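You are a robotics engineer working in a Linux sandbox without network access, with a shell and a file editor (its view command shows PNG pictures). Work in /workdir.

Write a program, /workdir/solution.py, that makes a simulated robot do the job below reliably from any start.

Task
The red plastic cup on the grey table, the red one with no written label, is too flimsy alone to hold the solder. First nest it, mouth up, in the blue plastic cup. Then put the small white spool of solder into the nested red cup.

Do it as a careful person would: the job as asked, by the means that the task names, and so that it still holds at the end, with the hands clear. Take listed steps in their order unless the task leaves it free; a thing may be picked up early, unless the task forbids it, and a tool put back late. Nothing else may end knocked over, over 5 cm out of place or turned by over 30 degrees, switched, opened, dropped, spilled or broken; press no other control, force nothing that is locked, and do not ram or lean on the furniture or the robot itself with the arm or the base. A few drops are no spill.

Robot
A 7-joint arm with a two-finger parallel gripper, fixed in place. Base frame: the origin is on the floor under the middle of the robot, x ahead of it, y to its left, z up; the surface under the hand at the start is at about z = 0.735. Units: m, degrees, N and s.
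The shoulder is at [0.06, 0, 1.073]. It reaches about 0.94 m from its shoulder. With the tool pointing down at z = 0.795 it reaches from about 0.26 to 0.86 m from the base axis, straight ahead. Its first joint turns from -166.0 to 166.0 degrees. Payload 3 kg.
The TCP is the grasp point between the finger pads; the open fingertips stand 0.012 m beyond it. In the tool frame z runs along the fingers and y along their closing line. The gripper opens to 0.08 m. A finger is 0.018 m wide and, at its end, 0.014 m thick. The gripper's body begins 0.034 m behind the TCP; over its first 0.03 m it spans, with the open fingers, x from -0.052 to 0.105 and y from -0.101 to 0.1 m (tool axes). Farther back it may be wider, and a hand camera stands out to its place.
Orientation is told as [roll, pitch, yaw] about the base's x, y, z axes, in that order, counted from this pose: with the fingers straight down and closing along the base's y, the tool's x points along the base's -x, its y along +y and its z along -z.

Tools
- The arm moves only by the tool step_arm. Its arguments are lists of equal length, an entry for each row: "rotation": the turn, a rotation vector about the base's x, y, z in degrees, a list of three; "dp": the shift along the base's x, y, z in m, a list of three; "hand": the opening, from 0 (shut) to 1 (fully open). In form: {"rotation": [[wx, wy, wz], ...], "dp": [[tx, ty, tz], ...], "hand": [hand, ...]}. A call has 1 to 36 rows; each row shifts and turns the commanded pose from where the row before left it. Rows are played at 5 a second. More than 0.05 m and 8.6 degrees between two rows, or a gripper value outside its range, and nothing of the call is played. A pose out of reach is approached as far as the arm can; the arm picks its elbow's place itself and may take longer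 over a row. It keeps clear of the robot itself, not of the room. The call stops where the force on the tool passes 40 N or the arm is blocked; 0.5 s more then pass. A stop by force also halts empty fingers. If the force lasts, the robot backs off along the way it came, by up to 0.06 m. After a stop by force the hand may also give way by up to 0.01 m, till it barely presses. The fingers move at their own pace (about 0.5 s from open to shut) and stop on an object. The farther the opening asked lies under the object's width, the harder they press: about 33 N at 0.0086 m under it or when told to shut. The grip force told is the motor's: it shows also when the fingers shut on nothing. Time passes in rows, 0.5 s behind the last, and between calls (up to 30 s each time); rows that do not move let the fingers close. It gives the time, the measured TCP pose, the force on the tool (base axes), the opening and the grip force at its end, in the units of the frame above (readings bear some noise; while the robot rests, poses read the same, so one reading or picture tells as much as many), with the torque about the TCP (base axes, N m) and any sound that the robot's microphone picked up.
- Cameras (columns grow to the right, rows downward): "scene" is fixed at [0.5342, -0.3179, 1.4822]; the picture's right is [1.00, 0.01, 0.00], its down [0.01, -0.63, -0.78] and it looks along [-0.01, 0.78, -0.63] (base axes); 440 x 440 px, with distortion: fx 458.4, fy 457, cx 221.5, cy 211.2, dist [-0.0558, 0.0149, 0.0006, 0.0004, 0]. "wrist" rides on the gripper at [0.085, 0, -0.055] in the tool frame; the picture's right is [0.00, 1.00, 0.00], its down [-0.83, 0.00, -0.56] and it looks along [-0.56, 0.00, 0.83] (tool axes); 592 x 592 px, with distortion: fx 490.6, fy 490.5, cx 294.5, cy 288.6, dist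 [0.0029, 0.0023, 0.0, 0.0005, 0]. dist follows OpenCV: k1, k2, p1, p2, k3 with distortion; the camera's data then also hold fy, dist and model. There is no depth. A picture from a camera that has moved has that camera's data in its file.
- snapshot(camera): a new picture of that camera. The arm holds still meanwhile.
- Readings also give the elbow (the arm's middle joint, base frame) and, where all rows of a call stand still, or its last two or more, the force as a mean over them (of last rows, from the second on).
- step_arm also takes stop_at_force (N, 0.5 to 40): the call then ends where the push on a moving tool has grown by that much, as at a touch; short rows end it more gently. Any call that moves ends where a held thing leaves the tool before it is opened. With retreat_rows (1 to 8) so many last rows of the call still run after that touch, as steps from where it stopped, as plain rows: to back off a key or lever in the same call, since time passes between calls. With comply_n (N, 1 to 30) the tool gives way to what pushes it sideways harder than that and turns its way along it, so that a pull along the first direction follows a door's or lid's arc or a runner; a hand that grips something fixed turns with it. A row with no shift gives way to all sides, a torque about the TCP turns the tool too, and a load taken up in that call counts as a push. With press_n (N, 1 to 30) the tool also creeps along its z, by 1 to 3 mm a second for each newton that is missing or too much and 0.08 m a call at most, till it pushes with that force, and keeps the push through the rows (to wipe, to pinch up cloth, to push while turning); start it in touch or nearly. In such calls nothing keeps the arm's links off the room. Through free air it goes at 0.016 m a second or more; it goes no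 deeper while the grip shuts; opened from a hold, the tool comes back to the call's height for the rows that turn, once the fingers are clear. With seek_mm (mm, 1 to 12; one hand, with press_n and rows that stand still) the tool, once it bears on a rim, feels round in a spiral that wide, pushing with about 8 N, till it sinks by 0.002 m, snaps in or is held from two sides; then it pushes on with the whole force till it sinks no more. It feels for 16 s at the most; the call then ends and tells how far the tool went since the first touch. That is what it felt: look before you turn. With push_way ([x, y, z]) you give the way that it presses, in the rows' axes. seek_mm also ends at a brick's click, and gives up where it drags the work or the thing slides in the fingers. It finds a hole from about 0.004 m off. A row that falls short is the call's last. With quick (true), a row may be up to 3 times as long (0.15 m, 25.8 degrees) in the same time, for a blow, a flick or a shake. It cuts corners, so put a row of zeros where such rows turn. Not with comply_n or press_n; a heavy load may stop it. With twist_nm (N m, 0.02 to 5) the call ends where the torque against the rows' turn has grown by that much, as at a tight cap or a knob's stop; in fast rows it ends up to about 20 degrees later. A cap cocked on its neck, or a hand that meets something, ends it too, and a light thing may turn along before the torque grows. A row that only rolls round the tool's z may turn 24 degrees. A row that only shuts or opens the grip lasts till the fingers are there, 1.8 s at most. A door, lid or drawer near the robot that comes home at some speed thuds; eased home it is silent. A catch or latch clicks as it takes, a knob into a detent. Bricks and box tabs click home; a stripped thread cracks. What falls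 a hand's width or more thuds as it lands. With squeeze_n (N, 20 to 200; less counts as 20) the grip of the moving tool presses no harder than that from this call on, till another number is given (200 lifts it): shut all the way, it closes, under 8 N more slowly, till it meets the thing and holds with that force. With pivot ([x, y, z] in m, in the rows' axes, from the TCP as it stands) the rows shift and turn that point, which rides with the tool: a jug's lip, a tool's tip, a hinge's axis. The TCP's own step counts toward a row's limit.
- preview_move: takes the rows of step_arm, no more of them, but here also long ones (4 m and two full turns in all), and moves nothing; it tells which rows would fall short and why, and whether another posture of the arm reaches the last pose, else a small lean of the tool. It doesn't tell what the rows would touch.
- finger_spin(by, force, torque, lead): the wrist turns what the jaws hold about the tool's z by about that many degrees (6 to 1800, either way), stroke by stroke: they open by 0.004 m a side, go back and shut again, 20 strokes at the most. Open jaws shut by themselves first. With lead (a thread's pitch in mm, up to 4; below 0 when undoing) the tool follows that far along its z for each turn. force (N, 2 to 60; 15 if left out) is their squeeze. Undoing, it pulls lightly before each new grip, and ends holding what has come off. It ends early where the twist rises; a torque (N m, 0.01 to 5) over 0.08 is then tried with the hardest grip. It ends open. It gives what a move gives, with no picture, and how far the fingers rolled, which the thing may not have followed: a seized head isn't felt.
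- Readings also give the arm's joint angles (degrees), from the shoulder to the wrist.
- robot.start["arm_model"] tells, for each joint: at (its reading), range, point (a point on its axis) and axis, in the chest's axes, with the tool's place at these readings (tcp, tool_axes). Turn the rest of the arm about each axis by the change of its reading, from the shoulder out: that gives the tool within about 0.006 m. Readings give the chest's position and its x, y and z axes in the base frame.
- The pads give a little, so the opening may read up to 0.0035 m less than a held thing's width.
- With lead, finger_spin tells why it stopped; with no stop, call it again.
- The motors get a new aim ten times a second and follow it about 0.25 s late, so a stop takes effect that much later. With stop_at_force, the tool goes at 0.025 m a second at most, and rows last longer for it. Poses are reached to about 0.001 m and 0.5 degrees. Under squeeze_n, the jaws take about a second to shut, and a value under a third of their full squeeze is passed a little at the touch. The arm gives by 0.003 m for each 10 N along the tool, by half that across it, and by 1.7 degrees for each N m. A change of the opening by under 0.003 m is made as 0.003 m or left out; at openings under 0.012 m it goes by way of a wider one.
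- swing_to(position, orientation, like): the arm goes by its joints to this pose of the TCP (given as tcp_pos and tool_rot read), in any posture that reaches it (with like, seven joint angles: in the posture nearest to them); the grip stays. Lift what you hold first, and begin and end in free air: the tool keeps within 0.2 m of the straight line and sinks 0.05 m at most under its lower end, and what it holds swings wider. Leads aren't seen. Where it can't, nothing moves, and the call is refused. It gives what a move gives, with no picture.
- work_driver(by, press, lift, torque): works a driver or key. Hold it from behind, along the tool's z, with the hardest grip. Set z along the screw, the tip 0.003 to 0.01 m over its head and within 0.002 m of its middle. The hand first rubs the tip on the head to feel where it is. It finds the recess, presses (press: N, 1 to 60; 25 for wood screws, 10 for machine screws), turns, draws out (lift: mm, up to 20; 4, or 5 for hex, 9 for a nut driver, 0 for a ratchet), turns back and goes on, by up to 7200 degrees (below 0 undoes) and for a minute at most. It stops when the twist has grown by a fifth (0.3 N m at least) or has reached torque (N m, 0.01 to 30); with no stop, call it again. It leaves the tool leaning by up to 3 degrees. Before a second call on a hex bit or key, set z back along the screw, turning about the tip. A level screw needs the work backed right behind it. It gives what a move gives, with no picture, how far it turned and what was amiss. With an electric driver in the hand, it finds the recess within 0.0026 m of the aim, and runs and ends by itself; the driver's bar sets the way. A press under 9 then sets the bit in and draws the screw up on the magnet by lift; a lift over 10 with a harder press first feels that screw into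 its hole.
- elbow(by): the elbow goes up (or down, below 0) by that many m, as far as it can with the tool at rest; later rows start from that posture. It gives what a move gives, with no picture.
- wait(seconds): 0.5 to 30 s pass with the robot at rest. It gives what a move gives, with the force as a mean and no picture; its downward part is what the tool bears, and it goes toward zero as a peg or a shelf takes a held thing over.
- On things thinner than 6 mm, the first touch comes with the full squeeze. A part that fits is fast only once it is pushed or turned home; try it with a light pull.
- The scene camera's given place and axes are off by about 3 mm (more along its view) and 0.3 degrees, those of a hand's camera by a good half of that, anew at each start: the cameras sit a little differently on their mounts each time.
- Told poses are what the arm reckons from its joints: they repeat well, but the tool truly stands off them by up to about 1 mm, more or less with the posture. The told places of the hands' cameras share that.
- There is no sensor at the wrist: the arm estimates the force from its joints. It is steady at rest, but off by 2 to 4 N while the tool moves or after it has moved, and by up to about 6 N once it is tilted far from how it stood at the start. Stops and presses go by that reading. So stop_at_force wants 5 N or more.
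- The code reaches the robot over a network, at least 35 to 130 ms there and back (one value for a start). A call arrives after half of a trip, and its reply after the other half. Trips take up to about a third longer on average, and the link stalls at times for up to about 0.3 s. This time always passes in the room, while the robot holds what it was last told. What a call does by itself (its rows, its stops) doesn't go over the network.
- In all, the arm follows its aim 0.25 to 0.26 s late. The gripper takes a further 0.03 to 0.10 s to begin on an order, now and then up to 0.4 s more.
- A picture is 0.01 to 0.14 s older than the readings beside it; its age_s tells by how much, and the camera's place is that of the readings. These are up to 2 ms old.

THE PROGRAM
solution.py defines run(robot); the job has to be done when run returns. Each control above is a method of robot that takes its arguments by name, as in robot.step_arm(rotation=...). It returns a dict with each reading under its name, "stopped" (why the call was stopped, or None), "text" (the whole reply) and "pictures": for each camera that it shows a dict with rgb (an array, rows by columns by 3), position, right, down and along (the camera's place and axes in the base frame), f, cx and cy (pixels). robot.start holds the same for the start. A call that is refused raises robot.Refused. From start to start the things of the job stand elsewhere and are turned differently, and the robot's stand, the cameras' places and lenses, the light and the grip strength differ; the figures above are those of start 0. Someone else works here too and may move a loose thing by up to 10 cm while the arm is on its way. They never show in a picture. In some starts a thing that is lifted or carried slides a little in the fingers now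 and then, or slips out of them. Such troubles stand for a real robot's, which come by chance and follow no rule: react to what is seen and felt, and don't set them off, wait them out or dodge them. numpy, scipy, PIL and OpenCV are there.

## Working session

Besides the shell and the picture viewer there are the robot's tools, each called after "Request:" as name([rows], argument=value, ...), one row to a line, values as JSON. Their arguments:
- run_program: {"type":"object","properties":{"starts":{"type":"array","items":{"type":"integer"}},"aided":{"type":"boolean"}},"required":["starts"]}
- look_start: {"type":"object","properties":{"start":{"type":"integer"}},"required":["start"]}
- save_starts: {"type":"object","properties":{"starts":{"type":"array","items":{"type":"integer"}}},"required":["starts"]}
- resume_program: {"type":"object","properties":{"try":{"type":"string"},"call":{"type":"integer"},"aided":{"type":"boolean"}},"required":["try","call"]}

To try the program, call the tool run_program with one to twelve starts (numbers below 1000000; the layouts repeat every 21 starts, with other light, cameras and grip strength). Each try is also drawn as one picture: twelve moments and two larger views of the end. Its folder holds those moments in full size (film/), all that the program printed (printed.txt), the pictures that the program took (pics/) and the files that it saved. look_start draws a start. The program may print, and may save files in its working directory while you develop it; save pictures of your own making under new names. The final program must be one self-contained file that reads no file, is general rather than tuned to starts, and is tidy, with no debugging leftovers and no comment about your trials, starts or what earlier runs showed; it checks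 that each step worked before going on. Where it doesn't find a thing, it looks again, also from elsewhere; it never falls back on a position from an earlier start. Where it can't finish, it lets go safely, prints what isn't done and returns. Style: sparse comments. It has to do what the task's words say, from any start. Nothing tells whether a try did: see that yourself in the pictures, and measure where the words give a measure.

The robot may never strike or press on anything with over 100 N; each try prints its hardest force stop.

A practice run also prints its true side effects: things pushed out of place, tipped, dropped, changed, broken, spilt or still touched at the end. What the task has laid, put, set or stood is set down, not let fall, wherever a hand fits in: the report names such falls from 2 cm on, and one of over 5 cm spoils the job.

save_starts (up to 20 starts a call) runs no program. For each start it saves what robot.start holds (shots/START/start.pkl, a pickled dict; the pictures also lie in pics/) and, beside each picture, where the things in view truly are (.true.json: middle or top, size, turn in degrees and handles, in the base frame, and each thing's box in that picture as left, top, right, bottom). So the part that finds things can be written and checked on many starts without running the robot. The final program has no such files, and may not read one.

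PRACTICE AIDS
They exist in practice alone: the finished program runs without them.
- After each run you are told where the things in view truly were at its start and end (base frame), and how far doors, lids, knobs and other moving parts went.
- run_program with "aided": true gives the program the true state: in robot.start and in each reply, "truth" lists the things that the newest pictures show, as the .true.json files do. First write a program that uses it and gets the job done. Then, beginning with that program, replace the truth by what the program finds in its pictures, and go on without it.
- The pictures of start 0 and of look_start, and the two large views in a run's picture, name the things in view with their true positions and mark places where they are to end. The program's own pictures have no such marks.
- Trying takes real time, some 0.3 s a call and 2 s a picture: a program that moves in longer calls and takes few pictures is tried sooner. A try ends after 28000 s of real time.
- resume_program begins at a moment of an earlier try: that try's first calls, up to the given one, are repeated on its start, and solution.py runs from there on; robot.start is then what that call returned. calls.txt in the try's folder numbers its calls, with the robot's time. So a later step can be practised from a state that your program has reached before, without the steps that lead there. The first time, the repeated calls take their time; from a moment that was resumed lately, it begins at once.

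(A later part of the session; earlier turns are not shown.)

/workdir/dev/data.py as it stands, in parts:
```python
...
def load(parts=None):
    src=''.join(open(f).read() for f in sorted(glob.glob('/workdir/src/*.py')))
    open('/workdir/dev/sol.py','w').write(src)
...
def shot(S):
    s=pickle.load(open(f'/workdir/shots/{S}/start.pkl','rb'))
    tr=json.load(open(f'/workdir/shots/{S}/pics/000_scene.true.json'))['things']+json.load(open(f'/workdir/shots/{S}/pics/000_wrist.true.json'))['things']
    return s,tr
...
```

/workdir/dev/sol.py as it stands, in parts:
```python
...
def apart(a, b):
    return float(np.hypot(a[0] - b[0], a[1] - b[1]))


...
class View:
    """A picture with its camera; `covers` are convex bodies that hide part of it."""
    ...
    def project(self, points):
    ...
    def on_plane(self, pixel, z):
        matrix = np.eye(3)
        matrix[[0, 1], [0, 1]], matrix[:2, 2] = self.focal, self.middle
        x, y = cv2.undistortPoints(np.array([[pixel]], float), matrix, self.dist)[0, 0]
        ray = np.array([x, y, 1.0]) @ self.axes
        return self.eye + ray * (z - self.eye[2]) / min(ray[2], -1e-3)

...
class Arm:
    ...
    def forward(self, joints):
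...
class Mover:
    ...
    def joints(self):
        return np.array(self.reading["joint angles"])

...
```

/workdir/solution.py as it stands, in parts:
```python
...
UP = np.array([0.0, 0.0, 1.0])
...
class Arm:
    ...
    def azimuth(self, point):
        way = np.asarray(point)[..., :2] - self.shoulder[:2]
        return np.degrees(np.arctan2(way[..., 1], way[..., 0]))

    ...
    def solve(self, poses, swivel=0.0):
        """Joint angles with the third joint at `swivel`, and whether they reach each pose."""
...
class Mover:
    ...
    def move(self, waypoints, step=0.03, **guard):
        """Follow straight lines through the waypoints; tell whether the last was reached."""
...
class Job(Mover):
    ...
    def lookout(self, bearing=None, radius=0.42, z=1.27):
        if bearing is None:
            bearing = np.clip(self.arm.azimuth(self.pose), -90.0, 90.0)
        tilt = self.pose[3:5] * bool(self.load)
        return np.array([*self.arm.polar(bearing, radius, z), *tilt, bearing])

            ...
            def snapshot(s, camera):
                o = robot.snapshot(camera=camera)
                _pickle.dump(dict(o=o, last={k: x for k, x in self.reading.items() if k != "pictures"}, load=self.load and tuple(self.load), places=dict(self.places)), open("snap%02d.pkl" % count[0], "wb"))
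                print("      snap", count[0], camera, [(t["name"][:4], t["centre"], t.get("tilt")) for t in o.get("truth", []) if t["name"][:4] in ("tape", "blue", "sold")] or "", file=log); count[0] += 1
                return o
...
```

```bash
cd /workdir && for s in 1 3 39 222; do echo == $s; head -3 runs/018_start$s/log.txt | cut -c1-330; done; grep -h share runs/018_*/log.txt | tr -s ' \n' ' '; python3 - <<'E'
import cv2,numpy as np,glob
ims=[cv2.resize(cv2.imread(sorted(glob.glob(f'/workdir/runs/018_start{s}/film/*'))[k]),(330,330)) for s,k in ((1,0),(1,-1),(3,-1),(39,-1))]
cv2.imwrite('/workdir/pics/m.png',np.hstack(ims))
E
```

```text
== 1
  2.9 move (([-0.1146, 0.3564, 1.1309, 0.1, 0.0, -0.0],[0.0601, 0.4201, 1.27, 0.0, 0.0, 90.0]))  -> False | [-0.0738, 0.3713, 1.1631, 0.2, 0.1, 20.9] F[-0.8, 0.6, -0.1] w0.0800 g0 J3 52 
  3.7   move (([-0.0738, 0.3713, 1.1631, 0.2, 0.1, 20.9]),0.02)  -> True | [-0.074, 0.3712, 1.163, 0.2, 0.1, 20.8] F[-0.8, 0.6, 0.0] w0.0800 g0 J3 52 
  3.7  back_off ()  -> None 
== 3
  2.9 move (([-0.1226, 0.363, 1.2358, 0.0, 0.0, 0.0],[0.0601, 0.42, 1.27, 0.0, 0.0, 90.0]))  -> False | [-0.0873, 0.3744, 1.2423, 0.1, 0.1, 17.2] F[-0.1, -1.0, 0.2] w0.0802 g0 J3 45 
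  2.9  swing ([-0.0213, 0.3507, 1.38, 0.0, 0.0, 103.0733],0)  -> False | [-0.0873, 0.3744, 1.2423, 0.1, 0.1, 17.2] F[-0.1, -1.0, 0.2] w0.0802 g0 J3 45 
  2.9  swing ([-0.0417, 0.4383, 1.38, 0.0, 0.0, 103.0733],0)  -> False | [-0.0873, 0.3744, 1.2423, 0.1, 0.1, 17.2] F[-0.1, -1.0, 0.2] w0.0802 g0 J3 45 
== 39
  0.8 move (([-0.1789, 0.4511, 1.203, 0.0, 0.0, -0.1],[0.06, 0.42, 1.27, 0.0, 0.0, 90.0]))  -> False | [-0.1789, 0.4511, 1.143, 0.0, 0.0, -0.1] F[-0.1, 0.1, 0.1] w0.0799 g0 J3 -5 
  1.6   move (([-0.1789, 0.4511, 1.143, 0.0, 0.0, -0.1]),0.02)  -> True | [-0.1789, 0.4511, 1.143, 0.0, 0.0, -0.1] F[-0.1, 0.1, 0.1] w0.0799 g0 J3 -5 
  1.6  back_off ()  -> None 
== 222
  3.8 move (([-0.0936, 0.3898, 1.1564, 0.0, 0.0, 0.0],[0.06, 0.4201, 1.27, 0.0, 0.0, 90.0]))  -> True | [0.0591, 0.4194, 1.2694, 0.1, 0.0, 90.2] F[-0.1, -0.6, 0.9] w0.0800 g0 J3 -16 
  6.2  swing ([0.2693, 0.293, 1.38, 0.0, 0.0, 54.4458],0)  -> True | [0.2694, 0.2929, 1.3798, 0.2, 0.0, 54.3] F[0.5, 0.4, -0.3] w0.0800 g0 J3 0 
      snap 0 wrist 
 share 1.0 share 1.0 share None share 1.0 share None share 1.0 share None share 0.9555555555555556 share None share 1.0 
```

View /workdir/pics/m.png

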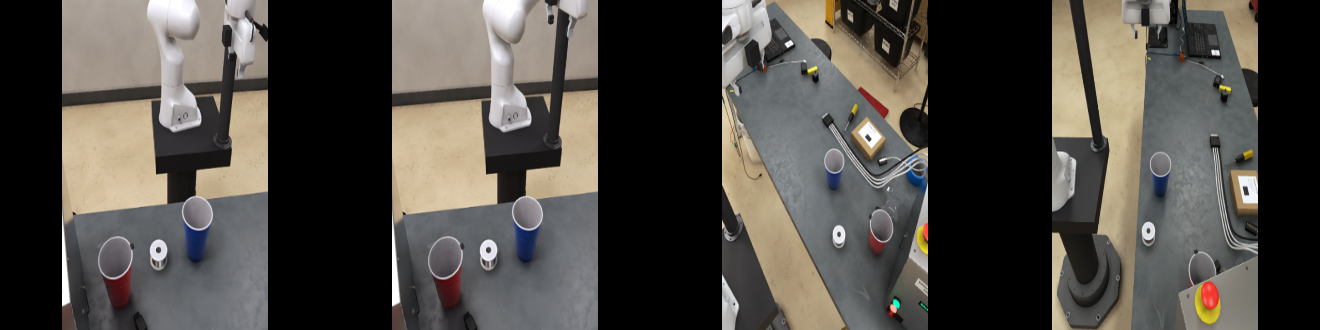

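```bash
cd /workdir && cat src/*.py > solution.py; cat >> solution.py <<'E'

def run(robot):
    f=open("log.txt","w"); job=Job(robot); p=job.pose
    print(p.round(3),job.joints,robot.start["elbow"],file=f)
    for name,dp,rz in (("up",[0,0,.06],0),("turn",[0,0,0],40),("x",[.2,0,0],0),("y",[0,.12,0],0),("xy",[.15,.12,0],0),("xyturn",[.15,.12,.1],60),("in",[.05,-.1,0],0)):
        o=robot.preview_move(rotation=[[0,0,rz]],dp=[dp],hand=[1]); print(name,o["text"][:330].replace("\n"," "),file=f)
    print({k:str(v)[:150] for k,v in o.items() if k!="text"},file=f)
    for az,r,z in ((60,.42,1.3),(90,.5,1.3),(30,.42,1.3)):
        pose=job.lookout(az,r,z)
        try:
            o=robot.swing_to(position=pose[:3].tolist(),orientation=[0,0,az],like=job.arm.solve(pose[None])[0][0].tolist()); print("swing",az,o["tcp_pos"],o["joint angles"],o["stopped"],file=f); break
        except robot.Refused as e: print("swing",az,"refused",str(e)[:250],file=f)
E
```

```text
(no output)
```

Request:
run_program(starts=[1,39], aided=true)

```text
start 1: the program ran to its end; ended at 1 s after 10 calls; force stops 0; side effects: none; picture: runs/019_start1/film.png
truly, at the start (base frame, m): taped plastic cup middle [0.306, 0.666, 0.795], turned 0.0 degrees; blue plastic cup middle [0.054, 0.579, 0.795], turned -115.0 degrees; solder spool middle [0.181, 0.586, 0.75], turned 49.0 degrees
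truly, at the end (base frame, m): taped plastic cup middle [0.306, 0.666, 0.795], turned 0.0 degrees; blue plastic cup middle [0.054, 0.579, 0.795], turned -115.0 degrees; solder spool middle [0.181, 0.586, 0.75], turned 49.0 degrees

start 39: the program ran to its end; ended at 4 s after 8 calls; force stops 0; side effects: none; picture: runs/019_start39/film.png
truly, at the start (base frame, m): taped plastic cup middle [0.356, 0.666, 0.795], turned 0.0 degrees; blue plastic cup middle [0.033, 0.517, 0.795], turned -108.0 degrees; solder spool middle [0.201, 0.466, 0.75], turned -176.0 degrees
truly, at the end (base frame, m): taped plastic cup middle [0.356, 0.666, 0.795], turned 0.0 degrees; blue plastic cup middle [0.033, 0.517, 0.795], turned -108.0 degrees; solder spool middle [0.201, 0.466, 0.75], turned -176.0 degrees; emergency stop button middle [0.512, 0.625, 1.09], slid to 0.0 (shut 0.0, open 0.008)
truly, parts that move: emergency stop button slides from 0 (shut) to 8 (open) mm: 0 at the start, 0 to 0 on the way, 0 at the end
```

```bash
cd /workdir && cat runs/019_start1/log.txt runs/019_start39/log.txt
```

```text
[-0.115  0.356  1.071  0.1    0.    -0.   ] [ 54.2 -46.9  53.7 143.   37.8  73.3  84.6] [-0.109, -0.1211, 1.3249]
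up every row is in reach
turn every row is in reach
x would fall short: row 1 (row 1: the arm would meet the robot's body; short by 0.13 m and 0.0 degrees; another posture of the arm reaches the last pose)
y every row is in reach
xy would fall short: row 1 (row 1: the arm would meet the robot's body; short by 0.132 m and 0.0 degrees; another posture of the arm reaches the last pose)
xyturn would fall short: row 1 (row 1: the arm would meet the robot's body; short by 0.155 m and 43.0 degrees; another posture of the arm reaches the last pose)
in would fall short: row 1 (row 1: the arm would meet the robot's body; short by 0.084 m and 0.0 degrees; no clear posture reaches the last pose from here; it does with the tool turned by [-15.0, 0.0, 0.0] degrees about the base axes)
{'stopped': 'None', 'would fall short': "row 1 (row 1: the arm would meet the robot's body; short by 0.084 m and 0.0 degrees; no clear posture reaches the last pose from here; it does with th", 'truth': "[{'name': 'taped plastic cup', 'centre': [0.306, 0.666, 0.795], 'size': [0.104, 0.097, 0.12], 'yaw': 0.0, 'tilt': 0, 'foot_top_z': [0.735, 0.855]}, {'", 'pictures': '{}'}
swing 60 refused it found no way there; nothing moved
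swing 90 refused it found no way there; nothing moved
swing 30 refused it found no way there; nothing moved
[-0.179  0.451  1.143  0.     0.    -0.1  ] [123.6  -8.9  -5.3 118.   -0.9  70.9 118.7] [0.049, 0.0309, 1.3981]
up would fall short: row 1 (row 1: the arm would meet the robot's body; short by 0.06 m and 0.0 degrees; another posture of the arm reaches the last pose)
turn every row is in reach
x every row is in reach
y every row is in reach
xy every row is in reach
xyturn every row is in reach
in would fall short: row 1 (row 1: the arm would meet the robot's body; short by 0.112 m and 0.0 degrees; another posture of the arm reaches the last pose)
{'stopped': 'None', 'would fall short': "row 1 (row 1: the arm would meet the robot's body; short by 0.112 m and 0.0 degrees; another posture of the arm reaches the last pose)", 'truth': "[{'name': 'taped plastic cup', 'centre': [0.356, 0.666, 0.795], 'size': [0.104, 0.097, 0.12], 'yaw': 0.0, 'tilt': 0, 'foot_top_z': [0.735, 0.855]}, {'", 'pictures': '{}'}
swing 60 [0.2699, 0.3633, 1.2999] [59.3, -22.7, 0.5, 108.5, 0.3, 94.0, -0.3] None
```

```bash
cd /workdir/dev && python3 - <<'E'
from data import *
ims=[]
for S in range(40):
    s,_=shot(S); v=View(s['pictures']['scene'])
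    p=v.project(np.array([[-.05,.2,1.3],[-.05,.2,.8],[-.05,.2,1.6]]))
    ok=((p>10)&(p<430)).all(1)
    if ok[0] or ok[2]: ims.append((S,ok.sum(),v))
print([(a,b) for a,b,_ in ims])
out=[]
for S,_,v in sorted(ims,key=lambda e:-e[1])[:3]:
    im=v.rgb[...,::-1].astype(np.uint8).copy()
    for z in np.arange(.7,1.9,.1):
        u=v.project(np.array([-.05,.2,z])); cv2.circle(im,tuple(int(a) for a in u),2,(0,255,0),-1); cv2.putText(im,'%.1f'%z,(int(u[0])+4,int(u[1])),0,.35,(0,255,0))
    cv2.putText(im,str(S),(5,20),0,.7,(0,0,255),2); out.append(im); print(S,v.eye.round(2))
cv2.imwrite('/workdir/pics/m.png',np.hstack(out))
E
```

```text
[(11, np.int64(2))]
11 [-0.29  0.64  1.64]
```

View /workdir/pics/m.png

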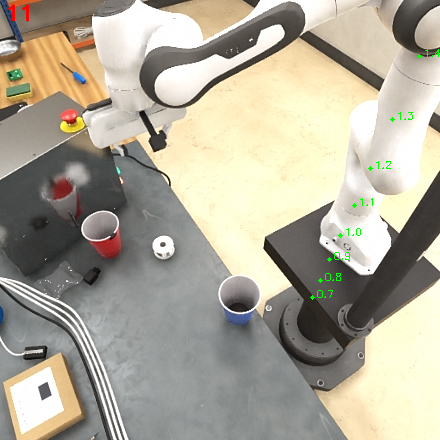

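```bash
cd /workdir/dev && python3 - <<'E'
from data import *
v=View(shot(11)[0]['pictures']['scene'])
b=v.on_plane((355,318),.745); print('base',b.round(3))
for z in np.arange(.9,1.5,.05):
    p=v.on_plane((428,200),z)
    if apart(p,b)<.06: print(p.round(3))
class R: pass
for S in (1,3,39,19,26,34):
    r=R(); r.start=shot(S)[0]; m=Job(r); _,_,ax,pts=m.arm.forward(m.joints[None])
    print(S,m.joints.round(0),'elbow',pts[0,3].round(2),'wrist',pts[0,5].round(2),'flange',pts[0,6].round(2),'J6axis',ax[0,5].round(2))
print([k for k in r.start.keys()])
E
python3 - <<'E'
import cv2,numpy as np,glob
ims=[cv2.imread(sorted(glob.glob(f'/workdir/runs/019_start{s}/film/*'))[0]) for s in (1,39)]
print(ims[0].shape); ims=[im[:,(im.shape[1]-im.shape[0])//2:][:,:im.shape[0]] for im in ims]
cv2.imwrite('/workdir/pics/m.png',np.hstack([cv2.resize(i,(440,440)) for i in ims]))
E
```

```text
base [-0.161  0.166  0.745]
[-0.13  0.12  1.15]
[-0.147  0.173  1.2  ]
[-0.163  0.225  1.25 ]
1 [ 54. -47.  54. 143.  38.  73.  85.] elbow [-0.11 -0.12  1.32] wrist [-0.12  0.27  1.28] flange [-0.11  0.36  1.17] J6axis [-1.    0.09 -0.  ]
3 [ 54. -45.  46. 129.  30.  86.  88.] elbow [-0.09 -0.11  1.34] wrist [-0.12  0.28  1.38] flange [-0.12  0.36  1.28] J6axis [-1.    0.03  0.  ]
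39 [124.  -9.  -5. 118.  -1.  71. 119.] elbow [0.05 0.03 1.4 ] wrist [-0.14  0.37  1.35] flange [-0.18  0.45  1.24] J6axis [-0.88 -0.48 -0.  ]
19 [ 34. -22.  58. 121.  20.  72.  84.] elbow [-0.04  0.01  1.38] wrist [-0.03  0.4   1.34] flange [-0.02  0.49  1.23] J6axis [-0.99  0.11 -0.  ]
26 [ 63. -14.  43. 123.  10.  67. 101.] elbow [0.   0.01 1.39] wrist [-0.09  0.39  1.32] flange [-0.1   0.47  1.22] J6axis [-0.98 -0.19 -0.  ]
34 [ 36. -24.  58. 120.  21.  75.  86.] elbow [-0.05  0.    1.38] wrist [-0.05  0.4   1.35] flange [-0.05  0.48  1.24] J6axis [-1.    0.08 -0.  ]
['stopped', 'text', 'time_s', 'tcp_pos', 'tool_rot', 'force', 'wrist_torque', 'width', 'grip_force', 'joint angles', 'elbow', 'chest position', 'chest axes', 'pictures', 'arm_model']
(400, 640, 3)
```

View /workdir/pics/m.png

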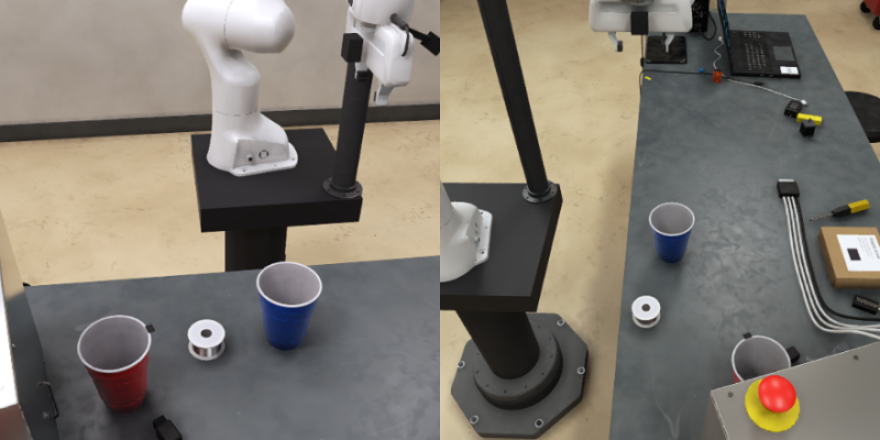

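```bash
cd /workdir && cat src/*.py > solution.py; cat >> solution.py <<'E'

def run(robot):
    job=Job(robot); job.move([job.lookout(0,.45,1.3)]); ims=[]
    for pos,aim in (((.55,-.35,1.25),(-.1,.25,1.45)),((.7,.0,1.4),(-.1,.25,1.45))):
        a=np.subtract(aim,pos); a/=np.linalg.norm(a); r=np.cross(a,UP); r/=np.linalg.norm(r); d=np.cross(a,r)
        for roll in (0,90,-90,180):
            c,s=np.cos(np.radians(roll)),np.sin(np.radians(roll))
            M=np.array([c*r+s*d,c*d-s*r,a]).T@np.array([[0,1,0],[-.83,0,-.56],[-.56,0,.83]])
            e=Rotation.from_matrix(M*[-1,1,-1]).as_euler("xyz",degrees=True)
            try: robot.swing_to(position=list(pos),orientation=e.tolist())
            except robot.Refused: continue
            p=robot.snapshot(camera="wrist")["pictures"]["wrist"]; v=View(p); im=p["rgb"][...,::-1].copy()
            for z in np.arange(.8,1.9,.1):
                u=v.project(np.array([-.16,.17,z])).astype(int); cv2.putText(im,'%.1f'%z,(int(u[0]),int(u[1])),0,.4,(0,255,0))
            ims.append(np.rot90(im,-roll//90)); break
    cv2.imwrite("m.png",np.hstack(ims))
E
```

```text
(no output)
```

Request:
run_program(starts=[2], aided=true)

```text
start 2: the program crashed; ended at 4 s after 9 calls; force stops 0; side effects: none; picture: runs/020_start2/film.png
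truly, at the start (base frame, m): taped plastic cup middle [0.356, 0.616, 0.795], turned 0.0 degrees; blue plastic cup middle [0.116, 0.49, 0.795], turned -21.0 degrees; solder spool middle [0.373, 0.42, 0.75], turned 159.0 degrees; emergency stop button middle [0.512, 0.575, 1.09], slid to 0.0 (shut 0.0, open 0.008); enable button middle [0.526, 0.505, 0.853], slid to -0.0 (shut 0.0, open 0.004); cabinet mains switch middle [0.527, 0.509, 0.762], turned to 10.0 degrees (shut -10.0, open 10.0)
truly, at the end (base frame, m): taped plastic cup middle [0.356, 0.616, 0.795], turned 0.0 degrees; blue plastic cup middle [0.116, 0.49, 0.795], turned -21.0 degrees; solder spool middle [0.373, 0.42, 0.75], turned 159.0 degrees
truly, parts that move: emergency stop button slides from 0 (shut) to 8 (open) mm: 0 at the start, 0 to 0 on the way, 0 at the end; enable button slides from 0 (shut) to 4 (open) mm: -0 at the start, -0 to -0 on the way, -0 at the end; cabinet mains switch turns from -10 (shut) to 10 (open) degrees: 10 at the start, 10 to 10 on the way, 10 at the end
Traceback (most recent call last):
  File "solution.py", line 966, in run
    cv2.imwrite("m.png",np.hstack(ims))
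                        ~~~~~~~~~^^^^^
ValueError: need at least one array to concatenate
```

View /workdir/runs/020_start2/m.png

```text
The path /workdir/runs/020_start2/m.png does not exist. Please provide a valid path.
```

```bash
cd /workdir && python3 - <<'E'
s=open('solution.py').read()
s=s.replace("for pos,aim in (((.55,-.35,1.25),(-.1,.25,1.45)),((.7,.0,1.4),(-.1,.25,1.45))):","for pos,aim in [(p,(-.1,.22,1.45)) for p in ((.45,-.05,1.35),(.35,-.3,1.5),(.4,.0,1.6),(.3,-.3,1.3),(.4,.1,1.3),(.3,-.1,1.5),(.4,.3,1.4),(.25,-.25,1.6))]:\n        if len(ims)>1: break")
s=s.replace("for roll in (0,90,-90,180):","for roll in (0,90,-90,180,45,-45,135,-135):").replace("np.rot90(im,-roll//90)","cv2.resize(np.rot90(im,-(roll//90)).copy(),(500,500))")
open('solution.py','w').write(s)
E
```

```text
(no output)
```

Request:
run_program(starts=[9], aided=true)

```text
start 9: the program ran to its end; ended at 10 s after 6 calls; force stops 0; side effects: none; picture: runs/021_start9/film.png
truly, at the start (base frame, m): taped plastic cup middle [0.593, 0.356, 0.795], turned 93.0 degrees; blue plastic cup middle [0.335, 0.441, 0.795], turned -134.0 degrees; solder spool middle [0.5, 0.101, 0.75], turned 58.0 degrees; emergency stop button middle [0.768, 0.044, 1.09], slid to 0.0 (shut 0.0, open 0.008); enable button middle [0.729, -0.015, 0.853], slid to -0.0 (shut 0.0, open 0.004)
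truly, at the end (base frame, m): taped plastic cup middle [0.593, 0.356, 0.795], turned 93.0 degrees; blue plastic cup middle [0.335, 0.441, 0.795], turned -134.0 degrees; solder spool middle [0.5, 0.101, 0.75], turned 58.0 degrees
truly, parts that move: emergency stop button slides from 0 (shut) to 8 (open) mm: 0 at the start, 0 to 0 on the way, 0 at the end; enable button slides from 0 (shut) to 4 (open) mm: -0 at the start, -0 to -0 on the way, -0 at the end
```

View /workdir/runs/021_start9/m.png

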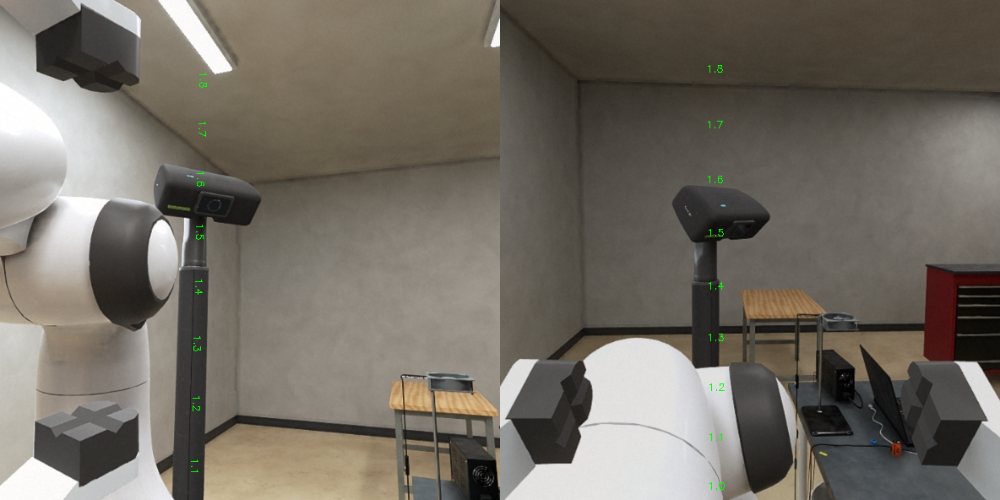

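```bash
cd /workdir/dev && python3 - <<'E'
from data import *
class R: pass
ims=[]
for S,px in ((1,(343,188)),(39,(101,192))):
    s=shot(S)[0]; v=View(s['pictures']['scene']); r=R(); r.start=s; m=Job(r)
    print(S,v.eye.round(2),[v.on_plane(px,z).round(3) for z in (.74,.76)], s['chest position'])
    _,_,ax,pts=m.arm.forward(m.joints[None]); w=pts[0,5]
    print('  bar',[(w+.082*ax[0,5]-k*ax[0,4]).round(2).tolist() for k in (0,.06,.12,.18)])
    im=v.rgb[...,::-1].astype(np.uint8).copy()
    for z in np.arange(.75,1.5,.1):
        u=v.project(np.array([-.165,.165,z])); cv2.circle(im,tuple(int(a) for a in u),2,(0,255,0),-1)
    ims.append(im)
ims.append(cv2.resize(shot(1)[0]['pictures']['wrist']['rgb'][...,::-1],(440,440)))
cv2.imwrite('/workdir/pics/m.png',np.hstack(ims))
E
```

```text
1 [0.22 1.15 1.41] [array([-0.168,  0.157,  0.74 ]), array([-0.157,  0.187,  0.76 ])] [0.0001, 0.0001, 1.0729]
  bar [[-0.2, 0.28, 1.28], [-0.21, 0.22, 1.29], [-0.22, 0.16, 1.31], [-0.22, 0.1, 1.33]]
39 [0.71 0.51 1.57] [array([-0.169,  0.172,  0.74 ]), array([-0.147,  0.18 ,  0.76 ])] [-0.0, 0.0, 1.0729]
  bar [[-0.21, 0.33, 1.35], [-0.18, 0.28, 1.37], [-0.15, 0.24, 1.39], [-0.13, 0.19, 1.41]]
```

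View /workdir/pics/m.png

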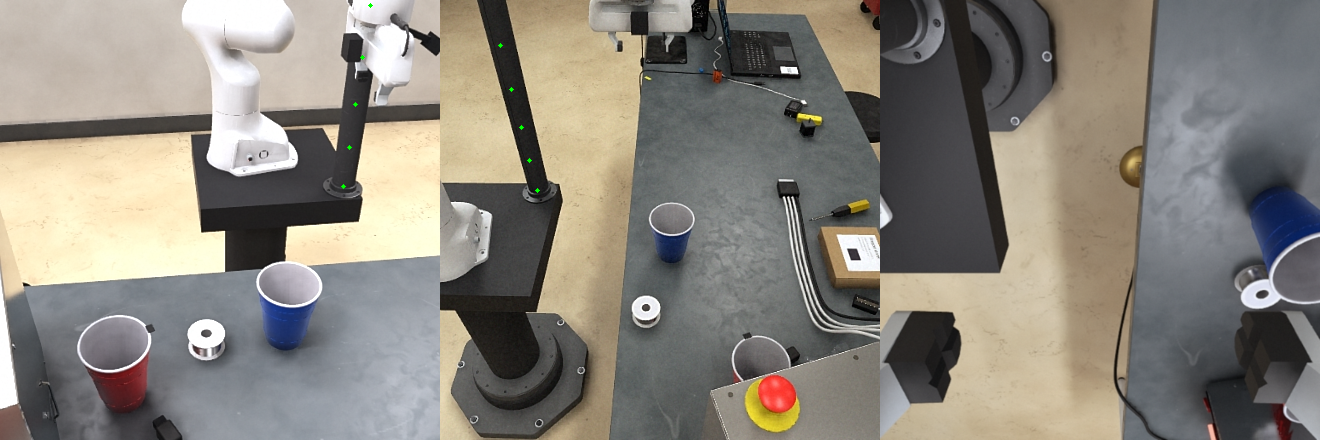

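Request:
save_starts(starts=[43,64,85,106,127,148,169,190,45,66,87,108,129,150,171,192,60,81,102,123])

```text
shots/43: start.pkl, pics/000_scene.true.json, pics/000_wrist.true.json
shots/64: start.pkl, pics/000_scene.true.json, pics/000_wrist.true.json
shots/85: start.pkl, pics/000_scene.true.json, pics/000_wrist.true.json
shots/106: start.pkl, pics/000_scene.true.json, pics/000_wrist.true.json
shots/127: start.pkl, pics/000_scene.true.json, pics/000_wrist.true.json
shots/148: start.pkl, pics/000_scene.true.json, pics/000_wrist.true.json
shots/169: start.pkl, pics/000_scene.true.json, pics/000_wrist.true.json
shots/190: start.pkl, pics/000_scene.true.json, pics/000_wrist.true.json
shots/45: start.pkl, pics/000_scene.true.json, pics/000_wrist.true.json
shots/66: start.pkl, pics/000_scene.true.json, pics/000_wrist.true.json
shots/87: start.pkl, pics/000_scene.true.json, pics/000_wrist.true.json
shots/108: start.pkl, pics/000_scene.true.json, pics/000_wrist.true.json
shots/129: start.pkl, pics/000_scene.true.json, pics/000_wrist.true.json
shots/150: start.pkl, pics/000_scene.true.json, pics/000_wrist.true.json
shots/171: start.pkl, pics/000_scene.true.json, pics/000_wrist.true.json
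shots/192: start.pkl, pics/000_scene.true.json, pics/000_wrist.true.json
shots/60: start.pkl, pics/000_scene.true.json, pics/000_wrist.true.json
shots/81: start.pkl, pics/000_scene.true.json, pics/000_wrist.true.json
shots/102: start.pkl, pics/000_scene.true.json, pics/000_wrist.true.json
shots/123: start.pkl, pics/000_scene.true.json, pics/000_wrist.true.json
```

```bash
cd /workdir && cat src/*.py > solution.py; cat >> solution.py <<'E'

def run(robot):
    f=open("log.txt","w",buffering=1); job=Job(robot)
    def st(t): print(t,job.pose.round(2),job.joints,job.reading["elbow"],job.reading["time_s"],file=f)
    st("start"); ok=[]
    for dy in (0,.04,-.04,.08):
        o=robot.preview_move(rotation=[[0,0,20]],dp=[[-.25,dy,.03]],hand=[1]); print(dy,o["text"][:110],file=f)
        if not o.get("would fall short"): ok.append(dy)
    print(job.move([job.pose+[-.25,ok[0] if ok else 0,.03,0,0,20]]),file=f); st("out")
    def to(q):
        tcp,tool,_,_=job.arm.forward(np.array([q],float))
        e=Rotation.from_matrix(tool[0]*[-1,1,-1]).as_euler("xyz",degrees=True)
        try: job.reading=robot.swing_to(position=tcp[0].tolist(),orientation=e.tolist(),like=list(map(float,q))); st("swung"); return True
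        except robot.Refused as x: print("refused",np.round(q),tcp.round(2),x,file=f)
    q=job.joints
    up=np.array([q[0],-20,q[2],25,0,130,q[6]]); front=np.array([20,-20,0,25,0,130,20]); down=np.array([20,-20,0,100,0,95,0])
    for a,b in ((q,up),(up,front),(front,down)):
        for t in (.5,1): to(a+(b-a)*t)
E
cd dev; cat > t10.py <<'E'
from data import *
class R: pass
for S in sorted(int(d) for d in os.listdir('/workdir/shots')):
    r=R(); r.start=pickle.load(open(f'/workdir/shots/{S}/start.pkl','rb')); m=Job(r); _,_,ax,pts=m.arm.forward(m.joints[None]); w=pts[0,5]
    rel=np.array([-.165,.165,0])-(w+.082*ax[0,5]); side=np.cross(ax[0,4],rel)[2]/np.hypot(*ax[0,4][:2])
    if side<.2 and m.arm.azimuth(m.pose)>90: print(S,'L%d'%(S%21),m.pose[:3].round(2),m.joints.round(0),'side %.3f'%side)
E
python3 t10.py
```

```text
1 L1 [-0.11  0.36  1.07] [ 54. -47.  54. 143.  38.  73.  85.] side -0.050
3 L3 [-0.12  0.36  1.18] [ 54. -45.  46. 129.  30.  86.  88.] side -0.045
19 L19 [-0.02  0.49  1.13] [ 34. -22.  58. 121.  20.  72.  84.] side 0.026
26 L5 [-0.1   0.47  1.12] [ 63. -14.  43. 123.  10.  67. 101.] side 0.039
34 L13 [-0.05  0.48  1.14] [ 36. -24.  58. 120.  21.  75.  86.] side 0.011
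39 L18 [-0.18  0.45  1.14] [124.  -9.  -5. 118.  -1.  71. 119.] side 0.042
43 L1 [0.02 0.39 1.15] [ 64. -33.  26. 136.  15.  75.  82.] side 0.072
45 L3 [0.03 0.5  1.15] [ 49. -16.  40. 120.  10.  73.  85.] side 0.084
60 L18 [-0.16  0.46  1.13] [ 98.  -9.  17. 120.   3.  68. 114.] side 0.040
81 L18 [0.05 0.51 1.09] [ 60.  -8.  30. 124.   5.  63.  88.] side 0.117
106 L1 [-0.16  0.38  1.08] [ 54. -39.  58. 136.  34.  71.  93.] side -0.069
108 L3 [-0.17  0.37  1.1 ] [ 56. -39.  56. 134.  34.  74.  95.] side -0.073
123 L18 [-0.15  0.46  1.08] [ 83.  -8.  30. 126.   5.  62. 111.] side 0.037
148 L1 [-0.05  0.39  1.16] [ 80. -30.  22. 133.  11.  75.  96.] side 0.053
150 L3 [-0.02  0.52  1.15] [ 22. -21.  68. 113.  20.  76.  83.] side 0.024
169 L1 [-0.11  0.42  1.14] [ 96. -19.  15. 128.   5.  70. 108.] side 0.049
```

Request:
run_program(starts=[1,3], aided=true)

```text
start 1: the program ran to its end; ended at 14 s after 11 calls; force stops 0; side effects: none; picture: runs/023_start1/film.png
truly, at the start (base frame, m): taped plastic cup middle [0.306, 0.666, 0.795], turned 0.0 degrees; blue plastic cup middle [0.054, 0.579, 0.795], turned -115.0 degrees; solder spool middle [0.181, 0.586, 0.75], turned 49.0 degrees
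truly, at the end (base frame, m): taped plastic cup middle [0.306, 0.666, 0.795], turned 0.0 degrees; blue plastic cup middle [0.054, 0.579, 0.795], turned -115.0 degrees; solder spool middle [0.181, 0.586, 0.75], turned 49.0 degrees

start 3: the program ran to its end; ended at 14 s after 11 calls; force stops 0; side effects: none; picture: runs/023_start3/film.png
truly, at the start (base frame, m): taped plastic cup middle [0.306, 0.666, 0.795], turned 0.0 degrees; blue plastic cup middle [0.014, 0.658, 0.795], turned 27.0 degrees; solder spool middle [0.183, 0.543, 0.75], turned -124.0 degrees
truly, at the end (base frame, m): taped plastic cup middle [0.306, 0.666, 0.795], turned 0.0 degrees; blue plastic cup middle [0.014, 0.658, 0.795], turned 27.0 degrees; solder spool middle [0.183, 0.543, 0.75], turned -124.0 degrees
```

```bash
cd /workdir && cat runs/022_start1/log.txt runs/022_start3/log.txt | tr -s ' '
```

```text
cat: runs/022_start1/log.txt: No such file or directory
cat: runs/022_start3/log.txt: No such file or directory
```

```bash
cd /workdir && cat runs/023_start1/log.txt runs/023_start3/log.txt | tr -s ' ' | cut -c1-150
```

```text
start [-0.11 0.36 1.07 0.1 0. -0. ] [ 54.2 -46.9 53.7 143. 37.8 73.3 84.6] [-0.109, -0.1211, 1.3249] 0.0
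0 every row is in reach
0.04 every row is in reach
-0.04 every row is in reach
0.08 every row is in reach
True
out [-0.37 0.36 1.1 0. -0.3 20. ] [ 42.2 -36.3 83.3 111.6 36.8 76.6 94. ] [-0.1278, -0.0598, 1.333] 2.6
swung [ -0.42 0.27 1.38 10.2 -10.3 38.3 ] [ 42.3 -28.4 82.9 68.4 18.8 103.2 94. ] [-0.1, -0.035, 1.3561] 4.6
swung [ -0.28 0.15 1.6 28.7 -18.1 31.6 ] [ 40.2 -22.3 76.2 24.4 7.9 130.2 91.8] [-0.0694, -0.004, 1.373] 6.6
refused [ 31. -20. 42. 25. 0. 130. 57.] [[-0.01 0.22 1.67]] it found no way there; nothing moved
swung [ 1.80e-01 4.00e-02 1.70e+00 1.90e+01 -4.17e+01 -7.20e+00] [ 44. -19.2 7.8 24.1 -26.7 131.7 26.5] [0.033, -0.0102, 1.3979] 9.9
swung [ 0.38 0.11 1.59 4.6 -24.5 8.8 ] [ 19.8 -20. 0.2 62.5 0. 112.5 10.1] [0.0313, -0.0102, 1.3981] 11.8
swung [ 0.47 0.15 1.35 0. -5.1 19.8 ] [ 20.4 -20. -0.3 100. -0.1 95. 0.3] [0.0311, -0.011, 1.3982] 13.6
start [-0.12 0.36 1.18 0. 0. 0. ] [ 54.5 -44.8 45.9 129.2 30.5 86.1 88.4] [-0.0939, -0.114, 1.338] 0.0
0 every row is in reach
0.04 every row is in reach
-0.04 every row is in reach
0.08 every row is in reach
True
out [-0.37 0.36 1.21 -0.1 -0.3 19.8 ] [ 39.2 -30.2 82.1 96.4 29.7 88.6 99.4] [-0.1068, -0.0311, 1.352] 2.7
swung [ -0.38 0.29 1.43 12.9 -10.1 29.2 ] [ 39.4 -24.4 82.8 60.7 14.1 109.2 100. ] [-0.0858, -0.014, 1.3649] 4.5
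swung [ -0.26 0.17 1.6 30.6 -15.1 22.2 ] [ 41.5 -21.3 75.7 26.9 3.7 129. 98.4] [-0.065, -0.0039, 1.3751] 6.2
swung [ -0. 0.22 1.68 30.1 -30.8 5.5 ] [ 37.5 -19. 42.9 26.9 -8.1 129.3 61.9] [-0.0097, 0.0169, 1.3911] 8.1
swung [ 0.18 0.05 1.7 18.8 -41.7 -7. ] [ 32.6 -20.5 3.8 26.3 -13.5 129.8 23.7] [0.0291, -0.014, 1.398] 10.1
swung [ 0.37 0.11 1.59 4.6 -24.6 9.1 ] [ 18.9 -20. 0.5 62.5 0.5 112.6 9.6] [0.0311, -0.0089, 1.398] 11.9
swung [ 0.47 0.15 1.35 0. -5.1 20. ] [ 19.6 -19.9 0.3 99.9 0.1 95. -0.1] [0.0311, -0.0101, 1.398] 13.8
```

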